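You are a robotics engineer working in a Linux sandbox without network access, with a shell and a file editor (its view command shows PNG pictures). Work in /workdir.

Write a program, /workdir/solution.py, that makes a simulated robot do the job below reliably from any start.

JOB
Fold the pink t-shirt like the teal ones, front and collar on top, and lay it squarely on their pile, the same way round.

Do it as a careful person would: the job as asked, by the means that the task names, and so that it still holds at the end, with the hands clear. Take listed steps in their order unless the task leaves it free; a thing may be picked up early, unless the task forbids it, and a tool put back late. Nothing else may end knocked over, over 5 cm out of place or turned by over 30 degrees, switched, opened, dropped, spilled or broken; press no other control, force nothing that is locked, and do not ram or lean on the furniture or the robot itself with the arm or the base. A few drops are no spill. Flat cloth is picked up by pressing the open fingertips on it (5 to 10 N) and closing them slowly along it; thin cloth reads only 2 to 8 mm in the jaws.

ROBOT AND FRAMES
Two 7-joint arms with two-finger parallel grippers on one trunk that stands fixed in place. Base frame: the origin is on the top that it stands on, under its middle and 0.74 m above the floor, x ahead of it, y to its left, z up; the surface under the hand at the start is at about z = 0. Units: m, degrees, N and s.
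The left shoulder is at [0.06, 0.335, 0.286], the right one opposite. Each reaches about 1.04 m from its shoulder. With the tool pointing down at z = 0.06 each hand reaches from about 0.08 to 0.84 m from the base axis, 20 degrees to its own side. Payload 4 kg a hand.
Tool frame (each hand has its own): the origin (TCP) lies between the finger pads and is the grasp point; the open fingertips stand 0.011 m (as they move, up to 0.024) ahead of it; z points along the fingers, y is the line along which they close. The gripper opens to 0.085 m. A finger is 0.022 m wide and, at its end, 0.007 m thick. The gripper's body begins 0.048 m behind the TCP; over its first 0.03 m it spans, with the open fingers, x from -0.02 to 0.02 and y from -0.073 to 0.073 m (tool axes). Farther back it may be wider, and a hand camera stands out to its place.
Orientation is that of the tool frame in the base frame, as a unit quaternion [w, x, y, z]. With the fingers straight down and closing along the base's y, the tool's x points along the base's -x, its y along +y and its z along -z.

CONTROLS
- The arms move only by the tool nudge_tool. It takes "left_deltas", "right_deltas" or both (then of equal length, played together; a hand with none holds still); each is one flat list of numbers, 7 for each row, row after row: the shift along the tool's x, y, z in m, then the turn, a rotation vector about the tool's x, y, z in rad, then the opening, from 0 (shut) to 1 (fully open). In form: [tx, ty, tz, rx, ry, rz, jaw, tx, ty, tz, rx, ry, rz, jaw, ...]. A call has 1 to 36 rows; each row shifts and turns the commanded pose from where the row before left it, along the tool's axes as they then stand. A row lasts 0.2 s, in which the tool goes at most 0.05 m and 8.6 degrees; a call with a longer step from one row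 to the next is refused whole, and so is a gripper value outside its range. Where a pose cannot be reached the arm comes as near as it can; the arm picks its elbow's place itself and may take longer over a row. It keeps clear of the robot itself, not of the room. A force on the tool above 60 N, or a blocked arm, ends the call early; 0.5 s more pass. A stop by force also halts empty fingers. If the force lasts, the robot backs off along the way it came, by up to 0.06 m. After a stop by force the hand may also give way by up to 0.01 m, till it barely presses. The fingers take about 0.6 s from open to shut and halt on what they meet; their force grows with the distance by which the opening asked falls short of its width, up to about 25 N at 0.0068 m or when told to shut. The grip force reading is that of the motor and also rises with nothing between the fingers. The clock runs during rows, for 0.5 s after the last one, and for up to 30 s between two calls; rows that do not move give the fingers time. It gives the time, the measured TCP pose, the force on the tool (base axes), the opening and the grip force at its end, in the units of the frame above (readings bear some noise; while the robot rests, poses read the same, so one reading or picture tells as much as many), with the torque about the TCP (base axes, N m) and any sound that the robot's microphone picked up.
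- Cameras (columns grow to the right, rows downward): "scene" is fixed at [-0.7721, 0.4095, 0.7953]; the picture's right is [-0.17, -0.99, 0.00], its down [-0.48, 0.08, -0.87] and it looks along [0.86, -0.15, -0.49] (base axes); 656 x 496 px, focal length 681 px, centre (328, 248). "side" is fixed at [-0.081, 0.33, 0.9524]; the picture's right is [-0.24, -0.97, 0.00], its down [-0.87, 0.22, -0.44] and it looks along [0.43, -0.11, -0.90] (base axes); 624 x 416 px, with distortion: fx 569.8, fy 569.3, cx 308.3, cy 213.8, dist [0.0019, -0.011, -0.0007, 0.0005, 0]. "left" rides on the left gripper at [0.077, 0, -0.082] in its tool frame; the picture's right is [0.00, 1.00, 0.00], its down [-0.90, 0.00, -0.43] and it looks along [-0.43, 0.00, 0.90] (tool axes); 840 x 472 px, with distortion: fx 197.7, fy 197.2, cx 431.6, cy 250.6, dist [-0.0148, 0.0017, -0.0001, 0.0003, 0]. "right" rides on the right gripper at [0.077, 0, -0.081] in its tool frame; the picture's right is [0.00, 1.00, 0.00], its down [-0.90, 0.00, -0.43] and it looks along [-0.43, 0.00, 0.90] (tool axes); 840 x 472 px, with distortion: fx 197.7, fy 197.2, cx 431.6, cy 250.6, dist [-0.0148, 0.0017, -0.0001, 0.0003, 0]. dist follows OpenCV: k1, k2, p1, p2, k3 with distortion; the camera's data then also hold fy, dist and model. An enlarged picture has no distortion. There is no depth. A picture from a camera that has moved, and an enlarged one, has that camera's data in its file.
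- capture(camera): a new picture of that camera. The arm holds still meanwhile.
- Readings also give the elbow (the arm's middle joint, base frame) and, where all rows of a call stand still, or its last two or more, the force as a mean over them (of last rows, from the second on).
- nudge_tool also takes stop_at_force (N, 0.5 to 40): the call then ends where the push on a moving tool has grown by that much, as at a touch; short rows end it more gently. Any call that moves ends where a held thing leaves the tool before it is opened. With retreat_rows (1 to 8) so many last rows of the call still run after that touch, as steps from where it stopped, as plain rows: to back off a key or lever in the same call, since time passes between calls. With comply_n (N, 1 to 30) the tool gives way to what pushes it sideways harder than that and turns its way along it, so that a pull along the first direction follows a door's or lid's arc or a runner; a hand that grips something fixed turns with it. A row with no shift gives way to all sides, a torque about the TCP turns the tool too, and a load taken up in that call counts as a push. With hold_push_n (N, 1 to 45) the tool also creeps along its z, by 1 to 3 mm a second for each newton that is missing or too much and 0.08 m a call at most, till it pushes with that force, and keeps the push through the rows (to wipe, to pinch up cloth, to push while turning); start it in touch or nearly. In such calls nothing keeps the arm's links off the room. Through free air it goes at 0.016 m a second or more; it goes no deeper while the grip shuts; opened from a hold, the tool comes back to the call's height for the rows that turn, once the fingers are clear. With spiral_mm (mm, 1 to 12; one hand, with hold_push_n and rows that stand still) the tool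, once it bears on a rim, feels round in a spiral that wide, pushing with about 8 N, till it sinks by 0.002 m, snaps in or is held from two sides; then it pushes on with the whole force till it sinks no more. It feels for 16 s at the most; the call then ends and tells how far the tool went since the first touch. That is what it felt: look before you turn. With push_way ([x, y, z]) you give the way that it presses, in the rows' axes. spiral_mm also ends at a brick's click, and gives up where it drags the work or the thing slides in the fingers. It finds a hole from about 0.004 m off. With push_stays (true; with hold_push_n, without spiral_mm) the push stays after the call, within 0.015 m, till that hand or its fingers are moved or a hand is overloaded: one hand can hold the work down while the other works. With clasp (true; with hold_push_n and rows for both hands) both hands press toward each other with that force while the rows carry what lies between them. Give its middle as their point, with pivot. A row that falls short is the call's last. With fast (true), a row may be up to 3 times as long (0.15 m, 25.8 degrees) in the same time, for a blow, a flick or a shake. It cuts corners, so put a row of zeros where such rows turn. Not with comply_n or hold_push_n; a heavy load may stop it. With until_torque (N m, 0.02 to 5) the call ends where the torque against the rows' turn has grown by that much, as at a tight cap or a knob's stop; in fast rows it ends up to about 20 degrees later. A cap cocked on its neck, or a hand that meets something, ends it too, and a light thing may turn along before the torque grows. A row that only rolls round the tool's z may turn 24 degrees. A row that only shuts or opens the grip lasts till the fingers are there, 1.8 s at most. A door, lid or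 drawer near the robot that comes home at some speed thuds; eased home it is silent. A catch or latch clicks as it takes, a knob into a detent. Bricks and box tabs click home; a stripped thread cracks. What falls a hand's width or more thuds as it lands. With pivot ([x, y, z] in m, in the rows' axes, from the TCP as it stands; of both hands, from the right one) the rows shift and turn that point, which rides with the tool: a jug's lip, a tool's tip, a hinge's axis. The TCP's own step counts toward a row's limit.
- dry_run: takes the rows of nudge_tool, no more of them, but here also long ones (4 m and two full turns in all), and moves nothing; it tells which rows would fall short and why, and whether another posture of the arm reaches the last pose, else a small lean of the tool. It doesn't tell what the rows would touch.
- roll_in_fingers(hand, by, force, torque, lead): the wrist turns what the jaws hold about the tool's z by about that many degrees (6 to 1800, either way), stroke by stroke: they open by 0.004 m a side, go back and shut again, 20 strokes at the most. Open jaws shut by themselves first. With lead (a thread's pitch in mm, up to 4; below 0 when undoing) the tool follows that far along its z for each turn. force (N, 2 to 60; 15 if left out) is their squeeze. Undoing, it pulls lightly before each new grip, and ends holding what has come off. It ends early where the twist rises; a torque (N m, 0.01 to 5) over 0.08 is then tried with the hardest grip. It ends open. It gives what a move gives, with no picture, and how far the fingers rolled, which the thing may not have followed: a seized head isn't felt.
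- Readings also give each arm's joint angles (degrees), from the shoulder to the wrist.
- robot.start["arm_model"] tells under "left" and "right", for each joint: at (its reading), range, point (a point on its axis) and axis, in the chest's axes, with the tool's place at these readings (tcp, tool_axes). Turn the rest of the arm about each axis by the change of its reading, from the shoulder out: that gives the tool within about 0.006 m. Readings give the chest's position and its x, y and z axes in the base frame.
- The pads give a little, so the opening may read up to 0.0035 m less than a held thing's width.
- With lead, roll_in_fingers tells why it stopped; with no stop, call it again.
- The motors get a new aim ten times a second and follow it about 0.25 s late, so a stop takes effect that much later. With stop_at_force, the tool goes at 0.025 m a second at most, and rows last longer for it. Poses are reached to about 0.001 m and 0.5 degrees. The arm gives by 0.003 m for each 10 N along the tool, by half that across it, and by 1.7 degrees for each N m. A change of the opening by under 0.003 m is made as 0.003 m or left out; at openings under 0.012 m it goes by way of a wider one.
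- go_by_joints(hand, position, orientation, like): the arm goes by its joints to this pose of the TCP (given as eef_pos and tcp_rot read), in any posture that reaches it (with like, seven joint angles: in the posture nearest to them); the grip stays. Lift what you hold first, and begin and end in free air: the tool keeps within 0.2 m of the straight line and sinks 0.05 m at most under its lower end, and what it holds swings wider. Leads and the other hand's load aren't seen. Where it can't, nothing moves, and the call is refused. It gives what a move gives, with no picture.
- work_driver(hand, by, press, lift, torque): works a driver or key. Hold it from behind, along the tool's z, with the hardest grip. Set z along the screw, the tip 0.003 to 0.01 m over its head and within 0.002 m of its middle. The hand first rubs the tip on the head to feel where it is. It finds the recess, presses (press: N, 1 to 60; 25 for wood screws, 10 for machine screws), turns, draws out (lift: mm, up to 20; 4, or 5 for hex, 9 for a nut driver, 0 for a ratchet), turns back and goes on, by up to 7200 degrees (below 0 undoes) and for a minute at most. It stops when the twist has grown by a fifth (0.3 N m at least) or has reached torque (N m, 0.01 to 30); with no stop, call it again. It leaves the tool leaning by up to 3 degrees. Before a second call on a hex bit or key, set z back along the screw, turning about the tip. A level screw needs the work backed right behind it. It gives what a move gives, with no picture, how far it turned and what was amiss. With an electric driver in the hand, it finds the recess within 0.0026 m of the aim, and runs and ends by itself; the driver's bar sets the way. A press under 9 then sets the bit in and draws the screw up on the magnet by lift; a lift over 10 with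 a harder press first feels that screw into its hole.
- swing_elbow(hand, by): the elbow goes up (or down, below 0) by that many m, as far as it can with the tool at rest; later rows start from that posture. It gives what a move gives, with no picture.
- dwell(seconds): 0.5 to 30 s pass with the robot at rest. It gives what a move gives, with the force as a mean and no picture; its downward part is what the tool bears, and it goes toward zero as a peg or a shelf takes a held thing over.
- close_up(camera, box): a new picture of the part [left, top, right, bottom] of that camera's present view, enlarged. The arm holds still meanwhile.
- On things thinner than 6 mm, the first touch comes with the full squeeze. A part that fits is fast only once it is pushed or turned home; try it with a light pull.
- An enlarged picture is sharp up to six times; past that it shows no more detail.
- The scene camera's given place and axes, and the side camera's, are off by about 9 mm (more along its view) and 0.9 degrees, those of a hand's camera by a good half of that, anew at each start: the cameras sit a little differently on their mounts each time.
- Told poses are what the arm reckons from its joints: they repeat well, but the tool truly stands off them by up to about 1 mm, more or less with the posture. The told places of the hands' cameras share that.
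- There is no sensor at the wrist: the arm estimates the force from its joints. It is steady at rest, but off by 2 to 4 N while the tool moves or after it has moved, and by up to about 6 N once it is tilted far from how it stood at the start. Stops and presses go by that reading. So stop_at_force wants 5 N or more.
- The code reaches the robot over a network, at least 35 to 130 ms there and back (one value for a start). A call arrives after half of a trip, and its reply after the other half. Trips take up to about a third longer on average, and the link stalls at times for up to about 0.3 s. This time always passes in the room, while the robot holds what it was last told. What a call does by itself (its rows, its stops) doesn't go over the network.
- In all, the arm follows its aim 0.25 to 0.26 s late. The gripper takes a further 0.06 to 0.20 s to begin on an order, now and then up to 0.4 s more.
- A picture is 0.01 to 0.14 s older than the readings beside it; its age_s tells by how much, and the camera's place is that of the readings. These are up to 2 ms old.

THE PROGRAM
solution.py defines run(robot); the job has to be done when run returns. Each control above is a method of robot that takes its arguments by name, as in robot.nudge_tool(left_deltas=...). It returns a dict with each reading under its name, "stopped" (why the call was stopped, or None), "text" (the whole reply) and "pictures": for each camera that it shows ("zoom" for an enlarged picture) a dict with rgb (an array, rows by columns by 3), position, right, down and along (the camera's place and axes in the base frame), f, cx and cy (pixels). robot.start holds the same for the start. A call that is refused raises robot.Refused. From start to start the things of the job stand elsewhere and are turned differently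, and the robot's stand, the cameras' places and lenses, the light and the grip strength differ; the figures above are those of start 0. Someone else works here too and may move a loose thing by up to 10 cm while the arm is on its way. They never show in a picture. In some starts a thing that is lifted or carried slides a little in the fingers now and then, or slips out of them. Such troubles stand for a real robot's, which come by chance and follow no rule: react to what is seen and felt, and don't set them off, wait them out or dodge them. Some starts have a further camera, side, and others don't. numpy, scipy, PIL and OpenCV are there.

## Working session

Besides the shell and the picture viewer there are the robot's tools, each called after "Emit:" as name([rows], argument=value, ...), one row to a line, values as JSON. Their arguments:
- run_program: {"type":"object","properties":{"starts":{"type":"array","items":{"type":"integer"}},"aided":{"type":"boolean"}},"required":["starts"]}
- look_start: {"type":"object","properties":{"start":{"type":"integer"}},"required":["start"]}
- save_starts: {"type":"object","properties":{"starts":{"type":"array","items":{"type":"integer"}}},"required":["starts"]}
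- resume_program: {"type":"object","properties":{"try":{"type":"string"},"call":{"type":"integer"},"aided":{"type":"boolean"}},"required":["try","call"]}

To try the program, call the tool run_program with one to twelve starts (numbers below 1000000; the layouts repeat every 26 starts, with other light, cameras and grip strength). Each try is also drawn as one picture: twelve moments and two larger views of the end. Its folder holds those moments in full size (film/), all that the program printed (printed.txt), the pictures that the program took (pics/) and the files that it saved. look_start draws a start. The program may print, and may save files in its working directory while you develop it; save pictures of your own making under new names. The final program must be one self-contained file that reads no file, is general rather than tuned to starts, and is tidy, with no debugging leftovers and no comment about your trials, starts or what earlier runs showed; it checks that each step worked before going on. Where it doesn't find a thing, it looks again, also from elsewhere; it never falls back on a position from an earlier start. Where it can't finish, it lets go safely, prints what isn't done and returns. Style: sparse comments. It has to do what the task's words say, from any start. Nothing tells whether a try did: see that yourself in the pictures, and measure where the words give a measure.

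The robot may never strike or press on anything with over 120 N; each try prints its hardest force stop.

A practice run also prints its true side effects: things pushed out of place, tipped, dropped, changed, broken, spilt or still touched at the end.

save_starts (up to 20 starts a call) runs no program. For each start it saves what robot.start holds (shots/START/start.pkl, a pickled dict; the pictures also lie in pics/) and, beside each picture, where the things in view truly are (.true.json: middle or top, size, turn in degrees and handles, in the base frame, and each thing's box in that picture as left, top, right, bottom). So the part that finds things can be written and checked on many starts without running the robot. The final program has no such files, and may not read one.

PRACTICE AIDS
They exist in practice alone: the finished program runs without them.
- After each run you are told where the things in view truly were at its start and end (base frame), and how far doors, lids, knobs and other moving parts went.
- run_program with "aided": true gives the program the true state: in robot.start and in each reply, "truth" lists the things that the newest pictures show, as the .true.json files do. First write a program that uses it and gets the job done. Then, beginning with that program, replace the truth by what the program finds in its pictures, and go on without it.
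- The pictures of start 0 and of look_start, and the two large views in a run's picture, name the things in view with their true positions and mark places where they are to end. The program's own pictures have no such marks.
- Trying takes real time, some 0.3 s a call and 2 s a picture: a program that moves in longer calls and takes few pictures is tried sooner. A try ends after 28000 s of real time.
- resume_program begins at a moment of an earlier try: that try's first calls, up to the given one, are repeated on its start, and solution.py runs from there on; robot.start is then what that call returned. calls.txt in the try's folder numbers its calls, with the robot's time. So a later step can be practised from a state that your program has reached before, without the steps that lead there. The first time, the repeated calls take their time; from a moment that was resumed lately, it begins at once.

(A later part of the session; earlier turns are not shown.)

```bash
cd /workdir; cat src/a_core.py src/b_moves.py x_exp.py
```

```text
"""Fold the pink t-shirt like the teal ones and lay it on their pile."""
import itertools
from collections import namedtuple

import cv2
import numpy as np
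from scipy import ndimage, optimize
from scipy.spatial.transform import Rotation

HANDS = ('left', 'right')
UP = np.array([0.0, 0.0, 1.0])
JAW = 0.085
PAD = 0.022  # from the TCP to the ends of the shut fingers


def rot(axis, angle):
    angle = np.asarray(angle, float)
    i, j = (axis + 1) % 3, (axis + 2) % 3
    m = np.zeros(angle.shape + (3, 3))
    m[..., axis, axis] = 1
    m[..., i, i] = m[..., j, j] = np.cos(angle)
    m[..., j, i] = np.sin(angle)
    m[..., i, j] = -np.sin(angle)
    return m


def facing(yaw, tilt=0.0, side=0.0):
    """Fingers down, camera toward yaw; tilt swings the fingers toward the camera, side across it."""
    return rot(2, yaw) @ rot(1, -np.asarray(tilt)) @ rot(0, np.pi + np.asarray(side))


def rotvec(m):
    return Rotation.from_matrix(m).as_rotvec()


def turned(v):
    return Rotation.from_rotvec(v).as_matrix()


def wrap(a):
    return (a + np.pi) % (2 * np.pi) - np.pi


def unit(v):
    return v / (np.linalg.norm(v, axis=-1, keepdims=True) + 1e-12)


def heading(v):
    return np.arctan2(v[..., 1], v[..., 0])


def along(a):
    return np.stack([np.cos(a), np.sin(a)], -1)


def perp(v):
    return np.stack([-v[..., 1], v[..., 0]], -1)


def dist(a, b):
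    return np.linalg.norm(np.subtract(a, b), axis=-1)


def at(xy, z):
    return np.array([xy[0], xy[1], z], float)


def over(x, limit):
    return np.maximum(x - limit, 0)


# ---------------------------------------------------------------- arms

TOOL_BALLS = np.array([[0, 0, -0.22, 0.048], [0, 0, -0.14, 0.046], [0.05, 0.024, -0.163, 0.03], [0.05, -0.024, -0.163, 0.03],
                       [0, 0.024, -0.072, 0.039], [0, -0.024, -0.072, 0.039], [0.077, 0, -0.092, 0.024], [0, 0, -0.012, 0.026]])
RADII = np.r_[[0.066] * 3, [0.06] * 3, TOOL_BALLS[:, 3]]
POST = np.array([[0.01, 0, 0.05, 0.065]] + [[-0.06, 0, z, 0.03] for z in np.arange(0.1, 1.0, 0.05)])


class Arm:
    """The arm with its elbow up: angles are swing, shoulder, elbow, forearm roll, wrist, hand roll."""

    def __init__(self, model, chest):
        pts = np.array(model['point']) + chest
        self.shoulder = at(pts[0], pts[1, 2])
        self.upper, self.fore = dist(pts[3], pts[1]), dist(pts[5], pts[3])
        self.hand = dist(np.array(model['tcp']) + chest, pts[5])
        self.sign = np.sign(model['axis'][0][2])
        self.limit = np.radians(model['range'])[[0, 1, 3, 4, 5, 6], 1]
        self.column = np.array([[*self.shoulder[:2], z, 0.052] for z in np.arange(0.03, 0.3, 0.05)])

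    def solve(self, p, r):
        w = p - self.hand * r[..., 2] - self.shoulder
        reach = np.linalg.norm(w, axis=-1)
        bend = np.arccos(np.clip((reach ** 2 - self.upper ** 2 - self.fore ** 2) / (2 * self.upper * self.fore), -1, 1))
        lean = (np.arctan2(np.hypot(w[..., 0], w[..., 1]), w[..., 2])
                - np.arctan2(self.fore * np.sin(bend), self.upper + self.fore * np.cos(bend)))
        swing = heading(w)
        m = rot(1, -lean - bend) @ rot(2, -swing) @ r * [-1, -1, 1]
        roll = wrap(2 * np.arctan2(m[..., 1, 2], m[..., 0, 2])) / 2
        m = rot(2, -roll) @ m
        wrist = np.arctan2(m[..., 0, 2], m[..., 2, 2])
        return np.stack([swing, lean, bend, roll, wrist, np.arctan2(m[..., 1, 0], m[..., 1, 1])], -1)

    def links(self, q):
        upper = rot(2, q[..., 0]) @ rot(1, q[..., 1])
        fore = upper @ rot(1, q[..., 2])
        r = fore @ rot(2, q[..., 3]) @ rot(1, q[..., 4]) @ rot(2, q[..., 5]) * [-1, -1, 1]
        elbow = self.shoulder + self.upper * upper[..., 2]
        wrist = elbow + self.fore * fore[..., 2]
        return wrist + self.hand * r[..., 2], r, elbow, wrist

    def balls(self, q, elbow=None):
        p, r, usual, wrist = self.links(q)
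        elbow = usual if elbow is None else elbow
        arm = [a + (b - a) * k / 3 for a, b in ((self.shoulder, elbow), (elbow, wrist)) for k in (1, 2, 3)]
        return np.concatenate([np.stack(arm, -2), p[..., None, :] + TOOL_BALLS[:, :3] @ np.swapaxes(r, -1, -2)], -2)

    def strain(self, q):
        """Above 1 near the joints' ends and the singular postures."""
        d = np.degrees(np.abs(q))
        room = np.degrees(self.limit) - d
        return ((over(14, room[..., [0, 5]]) / 5) ** 2).sum(-1) + (over(7, room[..., 2]) / 2.5) ** 2 \
            + (over(10, room[..., 4]) / 4) ** 2 + (over(32, d[..., 2]) / 8) ** 2 + (over(d[..., 3], 35) / 25) ** 2 \
            + (over(d[..., 5], 110) / 120) ** 2

    def drift(self, path, q):
        """The angles and elbow places that the least joint motion gives along a path of poses."""
        q, angles, elbows = np.insert(q, 2, 0), [], []
        for goal, turn in path:
            for _ in range(2):
                r, p, axes, points = np.eye(3), self.shoulder, [], []
                for axis, angle, length in zip((2, 1, 2, 1, 2, 1, 2), q, (0, 0, self.upper, 0, self.fore, 0, self.hand)):
                    axes.append(r[:, axis])
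                    points.append(p)
                    r = r @ rot(axis, angle)
                    p = p + length * r[:, 2]
                jacobian = np.c_[np.cross(axes, p - points), axes].T
                error = np.r_[goal - p, np.cross((r * [-1, -1, 1]).T, turn.T).sum(0) / 2]
                q = q + jacobian.T @ np.linalg.solve(jacobian @ jacobian.T + 1e-4 * np.eye(6), error)
            angles.append(np.delete(q, 2))
            elbows.append(points[3])
        return np.array(angles), np.array(elbows)

    def joints(self, q):
        s = self.sign
        return np.degrees([s * q[0], q[1], 0, q[2], -s * q[3], q[4], -s * q[5]])


def gap(a, ra, b, rb):
    d = (a * a).sum(-1)[..., :, None] + (b * b).sum(-1)[..., None, :] - 2 * a @ np.swapaxes(b, -1, -2)
    return (np.sqrt(np.maximum(d, 0)) - ra[:, None] - rb).min((-1, -2))


def crowding(clearance):
    return (over(0.03, clearance) / 0.014) ** 2


def lines(start, poses, pace=None, swing=0.145):
    """Straight lines through the poses, the hands in step."""
    rows, last = {h: [] for h in poses}, dict(start)
    for goals in zip(*poses.values()):
        goals = dict(zip(poses, goals))
        turn = {h: rotvec(last[h][1].T @ g['r']) for h, g in goals.items()}
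        n = int(np.ceil(max(max(dist(g['p'], last[h][0]) / (pace or g['speed']), np.linalg.norm(turn[h]) / swing, 0.5)
                            for h, g in goals.items())))
        for h, g in goals.items():
            p, r = last[h]
            rows[h] += [(p + (g['p'] - p) * i / n, r @ turned(turn[h] * i / n)) for i in range(1, n + 1)]
            last[h] = g['p'], g['r']
    return rows


# A place for the fingertips: the jaws close along `jaws`, give or take `slack` degrees; `level` keeps both tips at one height.
Way = namedtuple('Way', 'p jaws slack level speed', defaults=(False, 0.04))
Plan = namedtuple('Plan', 'cost worst poses lift down end')


class Planner:
    def __init__(self, start):
        self.arm = {h: Arm(start['arm_model'][h], np.array(start['chest position'])) for h in HANDS}
        self.fixed = np.vstack([POST] + [a.column for a in self.arm.values()])
        self.shun = {h: np.vstack([POST, self.arm[h].column, self.arm[other].column + [0, 0, 0.04, 0.02]])
                     for h, other in zip(HANDS, HANDS[::-1])}
        self.walls = []

    def hindrance(self, hand, q, angles=None, elbow=None):
        arm = self.arm[hand]
        b = arm.balls(q, elbow)
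        cost = arm.strain(q) if angles is None else arm.strain(angles * [1, 1, 1, 0.3, 1, 1])
        cost = cost + crowding(gap(b[..., 3:, :], RADII[3:], self.shun[hand][:, :3], self.shun[hand][:, 3]) + 0.005)
        cost = cost + crowding((b[..., :-1, 2] - RADII[:-1]).min(-1) + 0.005)
        for normal, offset in self.walls:
            cost = cost + crowding((offset - b[..., :2] @ normal - RADII).min(-1) - 0.01)
        return cost, b

    def choices(self, hand, way, most=70):
        offs = np.radians(np.arange(-way.slack, way.slack + 1, 15))
        twist = np.r_[offs, offs + np.pi]
        yaws = way.jaws + np.pi / 2 + twist
        tilts = np.radians([0, -10, 10, -20, 20, -30, 30, -40, 40, -50, 50][:9 if way.level else 11])
        sides = np.radians([0] if way.level else [0, -15, 15, -30, 30, -45, 45])
        k, tilt, side = (g.ravel() for g in np.meshgrid(np.arange(len(yaws)), tilts, sides))
        r = facing(yaws[k], tilt, side)
        p = way.p - PAD * r[..., 2] + np.outer(0.011 * np.abs(np.sin(tilt)) * way.level, UP)
        q = self.arm[hand].solve(p, r)
        cost, balls = self.hindrance(hand, q)
        hard = cost.copy()
        cost = cost + (tilt / 0.6) ** 2 * (1.0 if way.level else 0.25) + (side / 0.6) ** 2 * 0.4
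        cost = cost + (over(0.22, dist(balls[:, 5, :2], self.arm[hand].shoulder[:2])) / 0.06) ** 2
        cost = cost + 0.3 * (wrap(2 * twist[k]) / 2) ** 2 / np.radians(max(way.slack, 15)) ** 2
        rank = np.zeros(len(k))
        for i in range(len(yaws)):
            rank[k == i] = cost[k == i].argsort().argsort()
        keep = np.lexsort((cost, rank + 100 * (hard > 12)))[:most]
        return dict(p=p[keep], r=r[keep], q=q[keep], cost=cost[keep], hard=hard[keep], balls=balls[keep], twist=twist[k][keep])

    def plan(self, ways, now=None):
        """Best tool orientations for a list of both hands' ways: total cost, worst hindrance, poses by hand."""
        steps = [[self.choices(h, way[h]) for h in HANDS] for way in ways]
        total, back, pairs = None, [], []
        for k, (a, b) in enumerate(steps):
            pair = crowding(gap(a['balls'][:, None], RADII, b['balls'][None], RADII))
            pairs.append(pair)
            here = pair + a['cost'][:, None] + b['cost']
            if k == 0:
                if now:
                    first = [self.change(now[h], c) for h, c in zip(HANDS, steps[0])]
                    here = here + first[0].T + first[1]
                total = here
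                continue
            ta, tb = (self.change(u, v) for u, v in zip(steps[k - 1], steps[k]))
            part = total[:, None, :] + ta[:, :, None]
            ia, part = part.argmin(0), part.min(0)
            part = part[:, :, None] + tb[None]
            back.append((ia, part.argmin(1)))
            total = part.min(1) + here
        i, j = np.unravel_index(total.argmin(), total.shape)
        picks = [(i, j)]
        for ia, ib in back[::-1]:
            j = ib[i, j]
            i = ia[i, j]
            picks.insert(0, (i, j))
        worst = max(pair[i, j] + max(a['hard'][i], b['hard'][j]) for pair, (a, b), (i, j) in zip(pairs, steps, picks))
        poses = {h: [dict({key: s[n][key][ij[n]] for key in ('p', 'r', 'q', 'twist')}, speed=way[h].speed)
                     for s, ij, way in zip(steps, picks, ways)] for n, h in enumerate(HANDS)}
        return total.min(), worst, poses

    def rehearse(self, poses):
        """The worst hindrance on the lines between the poses, with the elbows where they would drift."""
        rows = lines({h: (poses[h][0]['p'], poses[h][0]['r']) for h in HANDS}, poses, pace=0.06, swing=0.25)
        cost, balls = 0, []
        for h in HANDS:
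            q = self.arm[h].solve(*(np.array(x) for x in zip(*rows[h])))
            c, b = self.hindrance(h, q, *self.arm[h].drift(rows[h], poses[h][0]['q']))
            cost = cost + c
            balls.append(b)
        return (cost + crowding(gap(balls[0], RADII, balls[1], RADII))).max()

    def choose(self, options, rehearsals=4):
        """The best Plan for several options, each a cost, the steps up, the steps down and the end pose."""
        plans = []
        for extra, lift, down, end in options:
            cost, worst, poses = self.plan(lift + down)
            plans.append(Plan(cost + extra, worst, poses, lift, down, end))
        plans.sort(key=lambda plan: plan.cost)
        for k, plan in enumerate(plans[:rehearsals]):
            if k and plan.cost > min(p.cost for p in plans[:k]):
                break
            worst = self.rehearse(plan.poses)
            plans[k] = plan._replace(cost=plan.cost + over(worst, plan.worst), worst=max(worst, plan.worst))
        return min(plans[:max(rehearsals, 1)], key=lambda plan: plan.cost)

    def respan(self, plan, change):
        """The plan's poses on the way down, with the hands farther apart by `change`."""
        out = unit(plan.down[0]['left'].p - plan.down[0]['right'].p) * change / 2
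        shift, count = {'left': out, 'right': -out}, len(plan.lift)
        if change > -0.04:
            return {h: [dict(pose, p=pose['p'] + shift[h]) for pose in plan.poses[h][count:]] for h in HANDS}
        steps = [{h: way._replace(p=way.p + shift[h]) for h, way in step.items()} for step in plan.down]
        return self.plan(steps, {h: plan.poses[h][count - 1] for h in HANDS})[2]

    @staticmethod
    def change(u, v):
        dq = np.atleast_2d(u['q'])[:, None] - v['q']
        dq[..., 5] += dq[..., 3] * np.cos(v['q'][:, 4])
        cost = (dq ** 2) @ [0.5, 0.5, 0.5, 0.5, 1.0, 0.4] + 100.0 * (np.abs(dq[..., 5]) > 2.6) + 100.0 * (np.abs(dq[..., 3]) > 1.7)
        ru = u['r'].reshape(-1, 3, 3)
        cost = cost + 2.0 * ((ru[:, None, :, 2] - v['r'][:, :, 2]) ** 2).sum(-1)
        return cost + 5.0 * wrap(np.atleast_1d(u['twist'])[:, None] - v['twist']) ** 2


class Robot:
    def __init__(self, robot):
        self.link, self.state = robot, robot.start
        self.planner = Planner(robot.start)
        self.arm = self.planner.arm
        self.jaw = {h: min(1.0, robot.start[h + '_opening'] / JAW) for h in HANDS}

    def pose(self, hand):
        w, x, y, z = self.state[hand + '_tcp_rot']
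        return np.array(self.state[hand + '_eef_pos']), Rotation.from_quat([x, y, z, w]).as_matrix()

    def tip(self, hand):
        p, r = self.pose(hand)
        return p + PAD * r[:, 2]

    def posture(self, hand):
        return self.arm[hand].solve(*self.pose(hand))

    def holds(self, hand):
        return self.jaw[hand] == 0 and self.state[hand + '_opening'] > 0.0009

    def holding(self):
        return all(self.holds(h) for h in HANDS)

    def play(self, rows, **options):
        """rows: for each hand a list of (position, rotation, opening). Returns why it stopped, if it did."""
        for first in range(0, len(next(iter(rows.values()))), 36):
            args = {}
            for hand, path in rows.items():
                p, r = self.pose(hand)
                flat = []
                for p1, r1, jaw in path[first:first + 36]:
                    longest = 0.14 if options.get('fast') else 0.0495
                    shift, turn = r.T @ (p1 - p), rotvec(r.T @ r1)
                    shift *= min(1, longest / (np.linalg.norm(shift) + 1e-12))
                    turn *= min(1, 3 * longest / (np.linalg.norm(turn) + 1e-12))
                    flat += [*shift, *turn, min(max(jaw, 0), 1)]
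                    p, r = p + r @ shift, r @ turned(turn)
                args[hand + '_deltas'] = [float(v) for v in flat]
                self.jaw[hand] = flat[-1]
            self.state = self.link.nudge_tool(**args, **options)
            if self.state['stopped']:
                self.note('STOP', self.state['text'][:300])
                return self.state['stopped']
            if not options and max(dist(self.pose(h)[0], path[:first + 36][-1][0]) for h, path in rows.items()) > 0.025:
                self.note('SHORT', self.state['text'][:400])
                return 'the hand fell short'
        return None

    def rows(self, poses, jaw=None):
        rows = lines({h: self.pose(h) for h in poses}, poses)
        return {h: [(p, r, (jaw or {}).get(h, self.jaw[h])) for p, r in rows[h]] for h in rows}

    def follow(self, poses, jaw=None, **options):
        return self.play(self.rows(poses, jaw), **options)

    def shift(self, moves, speed=0.04, jaw=None, **options):
        return self.follow({h: [dict(p=self.pose(h)[0] + d, r=self.pose(h)[1], speed=speed)] for h, d in moves.items()}, jaw, **options)

    def straighten(self, hand, q=None):
        """Brings the elbow back over the line from shoulder to hand, and the arm to the angles q if given."""
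        arm = self.arm[hand]
        p, r = self.pose(hand) if q is None else arm.links(q)[:2]
        like = arm.joints(self.posture(hand) if q is None else q)
        if np.abs(like - self.state[hand + '_joint angles']).max() < 12:
            return True
        x, y, z, w = Rotation.from_matrix(r).as_quat()
        try:
            self.state = self.link.go_by_joints(hand=hand, position=p.tolist(), orientation=[float(v) for v in (w, x, y, z)],
                                                like=like.tolist())
        except self.link.Refused:
            return False
        self.note('STOPJ', self.state['text'][:300]) if self.state['stopped'] else None
        return not self.state['stopped']

    def travel(self, goal, jaw=None):
        """Empty hands through free air to the arm angles in goal."""
        for _ in range(3):
            start = {h: self.posture(h) for h in HANDS}
            end = {h: goal.get(h, start[h]) for h in HANDS}
            s = np.linspace(0, 1, 241)
            timings = [(s, s), (s ** 0.5, s ** 2), (s ** 2, s ** 0.5), (np.minimum(2 * s, 1), over(2 * s, 1)),
                       (over(2 * s, 1), np.minimum(2 * s, 1))]
            best = None
            for n, (timing, rise) in enumerate(itertools.product(timings, ((0, 0), (1, 1), (1, 0), (0, 1)))):
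                q, balls, cost = {}, [], 0
                for h, t, up in zip(HANDS, timing, rise):
                    q[h] = start[h] + np.outer(t, end[h] - start[h])
                    q[h] = q[h] + np.outer(np.sin(np.pi * t) * up * (h in goal), [0, -0.25, 0, 0, 0.25, 0])
                    c, b = self.planner.hindrance(h, q[h][::8])
                    floor = min(b[0, -1, 2], b[-1, -1, 2], 0.13) - 0.005
                    cost = cost + c + (over(floor, b[:, -1, 2]) / 0.01) ** 2
                    balls.append(b)
                cost = (cost + crowding(gap(balls[0], RADII, balls[1], RADII))).max() + 0.02 * n
                if best is None or cost < best[0]:
                    best = cost, q
            path = {h: self.arm[h].links(best[1][h])[:2] for h in HANDS}
            effort = np.max([np.maximum(dist(p[1:], p[:-1]) / 0.044, np.linalg.norm(
                rotvec(np.swapaxes(r[:-1], 1, 2) @ r[1:]), axis=1) / 0.13) for p, r in path.values()], 0)
            effort = np.r_[0, np.cumsum(effort)]
            marks = np.searchsorted(effort, np.linspace(0, effort[-1], int(effort[-1]) + 2)[1:]).clip(0, 240)
            marks[-1] = 240
            self.play({h: [(path[h][0][i], path[h][1][i], (jaw or {}).get(h, self.jaw[h])) for i in marks] for h in HANDS})
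            for h in HANDS:
                self.straighten(h)
            if all(dist(self.pose(h)[0], path[h][0][-1]) < 0.006
                   and np.linalg.norm(rotvec(self.pose(h)[1].T @ path[h][1][-1])) < 0.05 for h in HANDS):
                return True
        return False


# ---------------------------------------------------------------- handling cloth

def part(poses, first, last=None):
    return {h: p[first:last] for h, p in poses.items()}


def bar(centre, angle, span, z, slack=30, **how):
    """Both hands on a level line; the angle runs from the right hand to the left."""
    return {h: Way(at(centre + s * along(angle) * span / 2, z), angle + np.pi / 2, slack, **how) for h, s in zip(HANDS, (1, -1))}


def natural(angle):
    return wrap(angle - np.pi / 2) + np.pi / 2


def lift_steps(grips, centre, angle, span, height, floors=(0, 0), rise=0.12, slack=45, first=0):
    """From a pinch at the grips (left, right) up to hanging at centre."""
    c0, a0, s0 = np.mean(grips, 0), natural(heading(grips[0] - grips[1])), dist(*grips)
    steps = [bar(c0, a0, s0, 0, first, level=True), bar(c0, a0, s0, rise + max(floors), min(slack, 30))]
    for way, floor in zip(steps[0].values(), floors):
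        way.p[2] = floor
    count = max(2, int(np.ceil(abs(angle - a0) / 0.8)))
    for t in np.arange(1, count + 1) / count:
        steps.append(bar(c0 + (centre - c0) * t ** 1.3, a0 + (angle - a0) * t, s0 + (span - s0) * t, rise + (height - rise) * t ** 0.5, slack))
    return steps


class Hands(Robot):
    def __init__(self, robot):
        super().__init__(robot)
        self.mount = {}
        for h in HANDS:
            (p, r), cam = self.pose(h), robot.start['pictures'][h]
            self.mount[h] = r.T @ (cam['position'] - p), r.T @ np.array([cam['right'], cam['down'], cam['along']]).T

    def vantage(self, points):
        """Arm angles from which both hand cameras see the points."""
        centre, found = points.mean(0), {}
        for h, side in zip(HANDS, (1, -1)):
            dx, dy, z, yaw, tilt = (g.ravel() for g in np.meshgrid([-0.06, 0.02, 0.1], [0.04, 0.13, 0.22, 0.32], [0.26, 0.34, 0.42, 0.48],
                                                                   np.radians(np.arange(0, 360, 20)), [-0.4, -0.2, 0, 0.2, 0.4]))
            p, r = np.c_[centre[0] + dx, centre[1] + side * dy, z], facing(yaw, tilt)
            q = self.arm[h].solve(p, r)
            cost, balls = self.planner.hindrance(h, q)
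            eye = p + r @ self.mount[h][0]
            ray = (points - eye[:, None]) @ (r @ self.mount[h][1])
            x, y = (ray[..., k] / np.maximum(ray[..., 2], 0.01) for k in (0, 1))
            cost = cost + 40 * (over(np.abs(x), 1.6) + over(-y, 1.15) + over(y, 0.1)).mean(1)
            cost = cost + 2.0 * (dist(eye[:, :2], centre[:2]) / eye[:, 2]) ** 2 + 1.5 * z + 0.05 * ((q - self.posture(h)) ** 2).sum(1)
            keep = np.concatenate([np.flatnonzero(dy == d)[np.argsort(cost[dy == d])[:12]] for d in np.unique(dy)])
            found[h] = q[keep], cost[keep], balls[keep]
        (qa, ca, ba), (qb, cb, bb) = found['left'], found['right']
        total = ca[:, None] + cb + crowding(gap(ba[:, None], RADII, bb[None], RADII) - 0.04)
        i, j = np.unravel_index(total.argmin(), total.shape)
        return {'left': qa[i], 'right': qb[j]}

    def hover(self, poses, width):
        goal = {h: self.arm[h].solve(poses[h][0]['p'] + 0.08 * UP, poses[h][0]['r']) for h in HANDS}
        return self.travel(goal, dict.fromkeys(HANDS, width / JAW))

    def pinch(self, poses, width, thick, inward):
        """Presses the open fingertips on the cloth and shuts them; a hand that misses tries again farther in."""
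        for attempt in range(3):
            goals = {h: [dict(poses[h][0], p=poses[h][0]['p'] + at(attempt * inward[h], thick + 0.003), speed=0.03)]
                     for h in HANDS if not self.holds(h)}
            if attempt:
                self.note('again', list(goals))
                self.shift(dict.fromkeys(goals, 0.03 * UP), 0.01, dict.fromkeys(goals, width / JAW))
            if self.follow(goals):
                return False
            rows = {}
            for h in goals:
                p, r = self.pose(h)
                rows[h] = [(p + 0.0004 * (k % 2) * r[:, 0], r, share * width / JAW) for k, share in enumerate((1, 1, 1, 0.5, 0, 0, 0))]
            self.play(rows, hold_push_n=7)
            if self.holding():
                return True
        return False

    def carry(self, poses):
        """Follows the poses for as long as a hand holds the cloth."""
        rows = self.rows(poses)
        while True:
            before = sum(self.holds(h) for h in HANDS)
            if not self.play(rows):
                return True
            if not 0 < sum(self.holds(h) for h in HANDS) < before:
                return False
            here = np.argmin(sum(dist([row[0] for row in rows[h]], self.pose(h)[0]) for h in rows))
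            rows = part(rows, min(here + 1, len(rows['left']) - 1))

    def put_back(self, poses):
        """Returns along the poses to just above the first."""
        here = np.argmin(sum(dist([pose['p'] for pose in poses[h]], self.pose(h)[0]) for h in HANDS))
        self.carry({h: poses[h][max(here - 1, 1):0:-1] + [dict(poses[h][0], p=poses[h][0]['p'] + 0.04 * UP)] for h in HANDS})

    def stretch(self, most):
        """Draws the hands apart until the cloth is taut, to `most` at the widest."""
        line = self.tip('left') - self.tip('right')
        out = unit(line * [1, 1, 0])
        room = (most - np.linalg.norm(line)) / 2
        if room > 0.002 and self.holding():
            if self.shift({'left': out * room, 'right': -out * room}, speed=0.004, stop_at_force=6) and self.holding():
                self.note('taut')
                self.shift({'left': -out * 0.006, 'right': out * 0.006})
        return dist(self.tip('left'), self.tip('right'))

    def let_go(self, slide=np.zeros(3), width=0.04):
        rows = {}
        for h in HANDS:
            p, r = self.pose(h)
            rows[h] = [(p + slide * t + 0.0004 * (k % 2) * UP, r, width / JAW) for k, t in enumerate((0, 0.1, 0.4, 0.7, 1))]
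            rows[h] += [(p + slide + z * UP, r, width / JAW) for z in (0.02, 0.05, 0.09)]
        self.play(rows)

    def note(self, *words):
        pass


import os, time, json

class Exp(Job):
    def __init__(s, robot, P):
        super().__init__(robot); s.t0 = time.time(); s.f = open('log.txt', 'w'); s.P = P; s.tag = 'first'; s.count = 0; s.truth = {}
    def note(s, *a):
        st = s.state
        print(f"[{st['t']:.0f}|{time.time() - s.t0:.0f}]", *[np.round(x, 3).tolist() if isinstance(x, (np.ndarray, float)) else x for x in a],
              '| o', [round(float(st[h + '_opening']) * 1000, 1) for h in HANDS], 'tip', [s.tip(h).round(3).tolist() for h in HANDS],
              'F', [np.round(st[h + '_contact_force']).astype(int).tolist() for h in HANDS], 'q3', [st[h + '_joint angles'][2] for h in HANDS], st.get('stopped'), file=s.f, flush=True)
    def settle(s, views):
        views = super().settle(views); s.count += 1
        for v in views: v.jpg = cv2.imencode('.jpg', v.rgb[..., ::-1], [cv2.IMWRITE_JPEG_QUALITY, 95])[1]
        import pickle
        pickle.dump(dict(views=[dict(hand=v.hand, jpg=v.jpg, told=v.told, k=v.k, lens=v.lens, clear=np.packbits(v.clear), error=s.errors[v.hand]) for v in views],
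                         edges=s.edges, pile=s.pile, spot=s.spot, t=s.state['t']), open(f'k{s.count:02d}_{s.tag}.pkl', 'wb'))
        return views
    def watch(s, tag):
        if 'half' in tag or 'pile' in tag:
            for c in ('scene', 'side', 'left'):
                if c in s.link.start['pictures']: cv2.imwrite(f'w{s.count:02d}_{tag}_{c}.jpg', s.link.capture(camera=c)['pictures'][c]['rgb'][..., ::-1])
    def perform(s, lay, plan):
        s.tag = lay.name; return super().perform(lay, plan)
    def measure_pile(s):
        tag, s.tag = s.tag, 'pilelook'; r = super().measure_pile(); s.tag = tag if s.history else 'start'; return r
    def late(s): return time.time() - s.t0 > s.P['late'] or (s.history and os.path.exists('/workdir/tmp/smoke'))

def E(**k): return dict(dict(sweep=0.008, land=-0.02, xr=-0.19, hr=0.15, late=3600), **k)
VARIANTS = {}

def run(robot):
    n = int(os.getcwd().split('start')[-1]); s = Exp(robot, VARIANTS.get(n, E()))
    r = s.work(); s.note('result', r); print('done', r, s.history, round(time.time() - s.t0))
```

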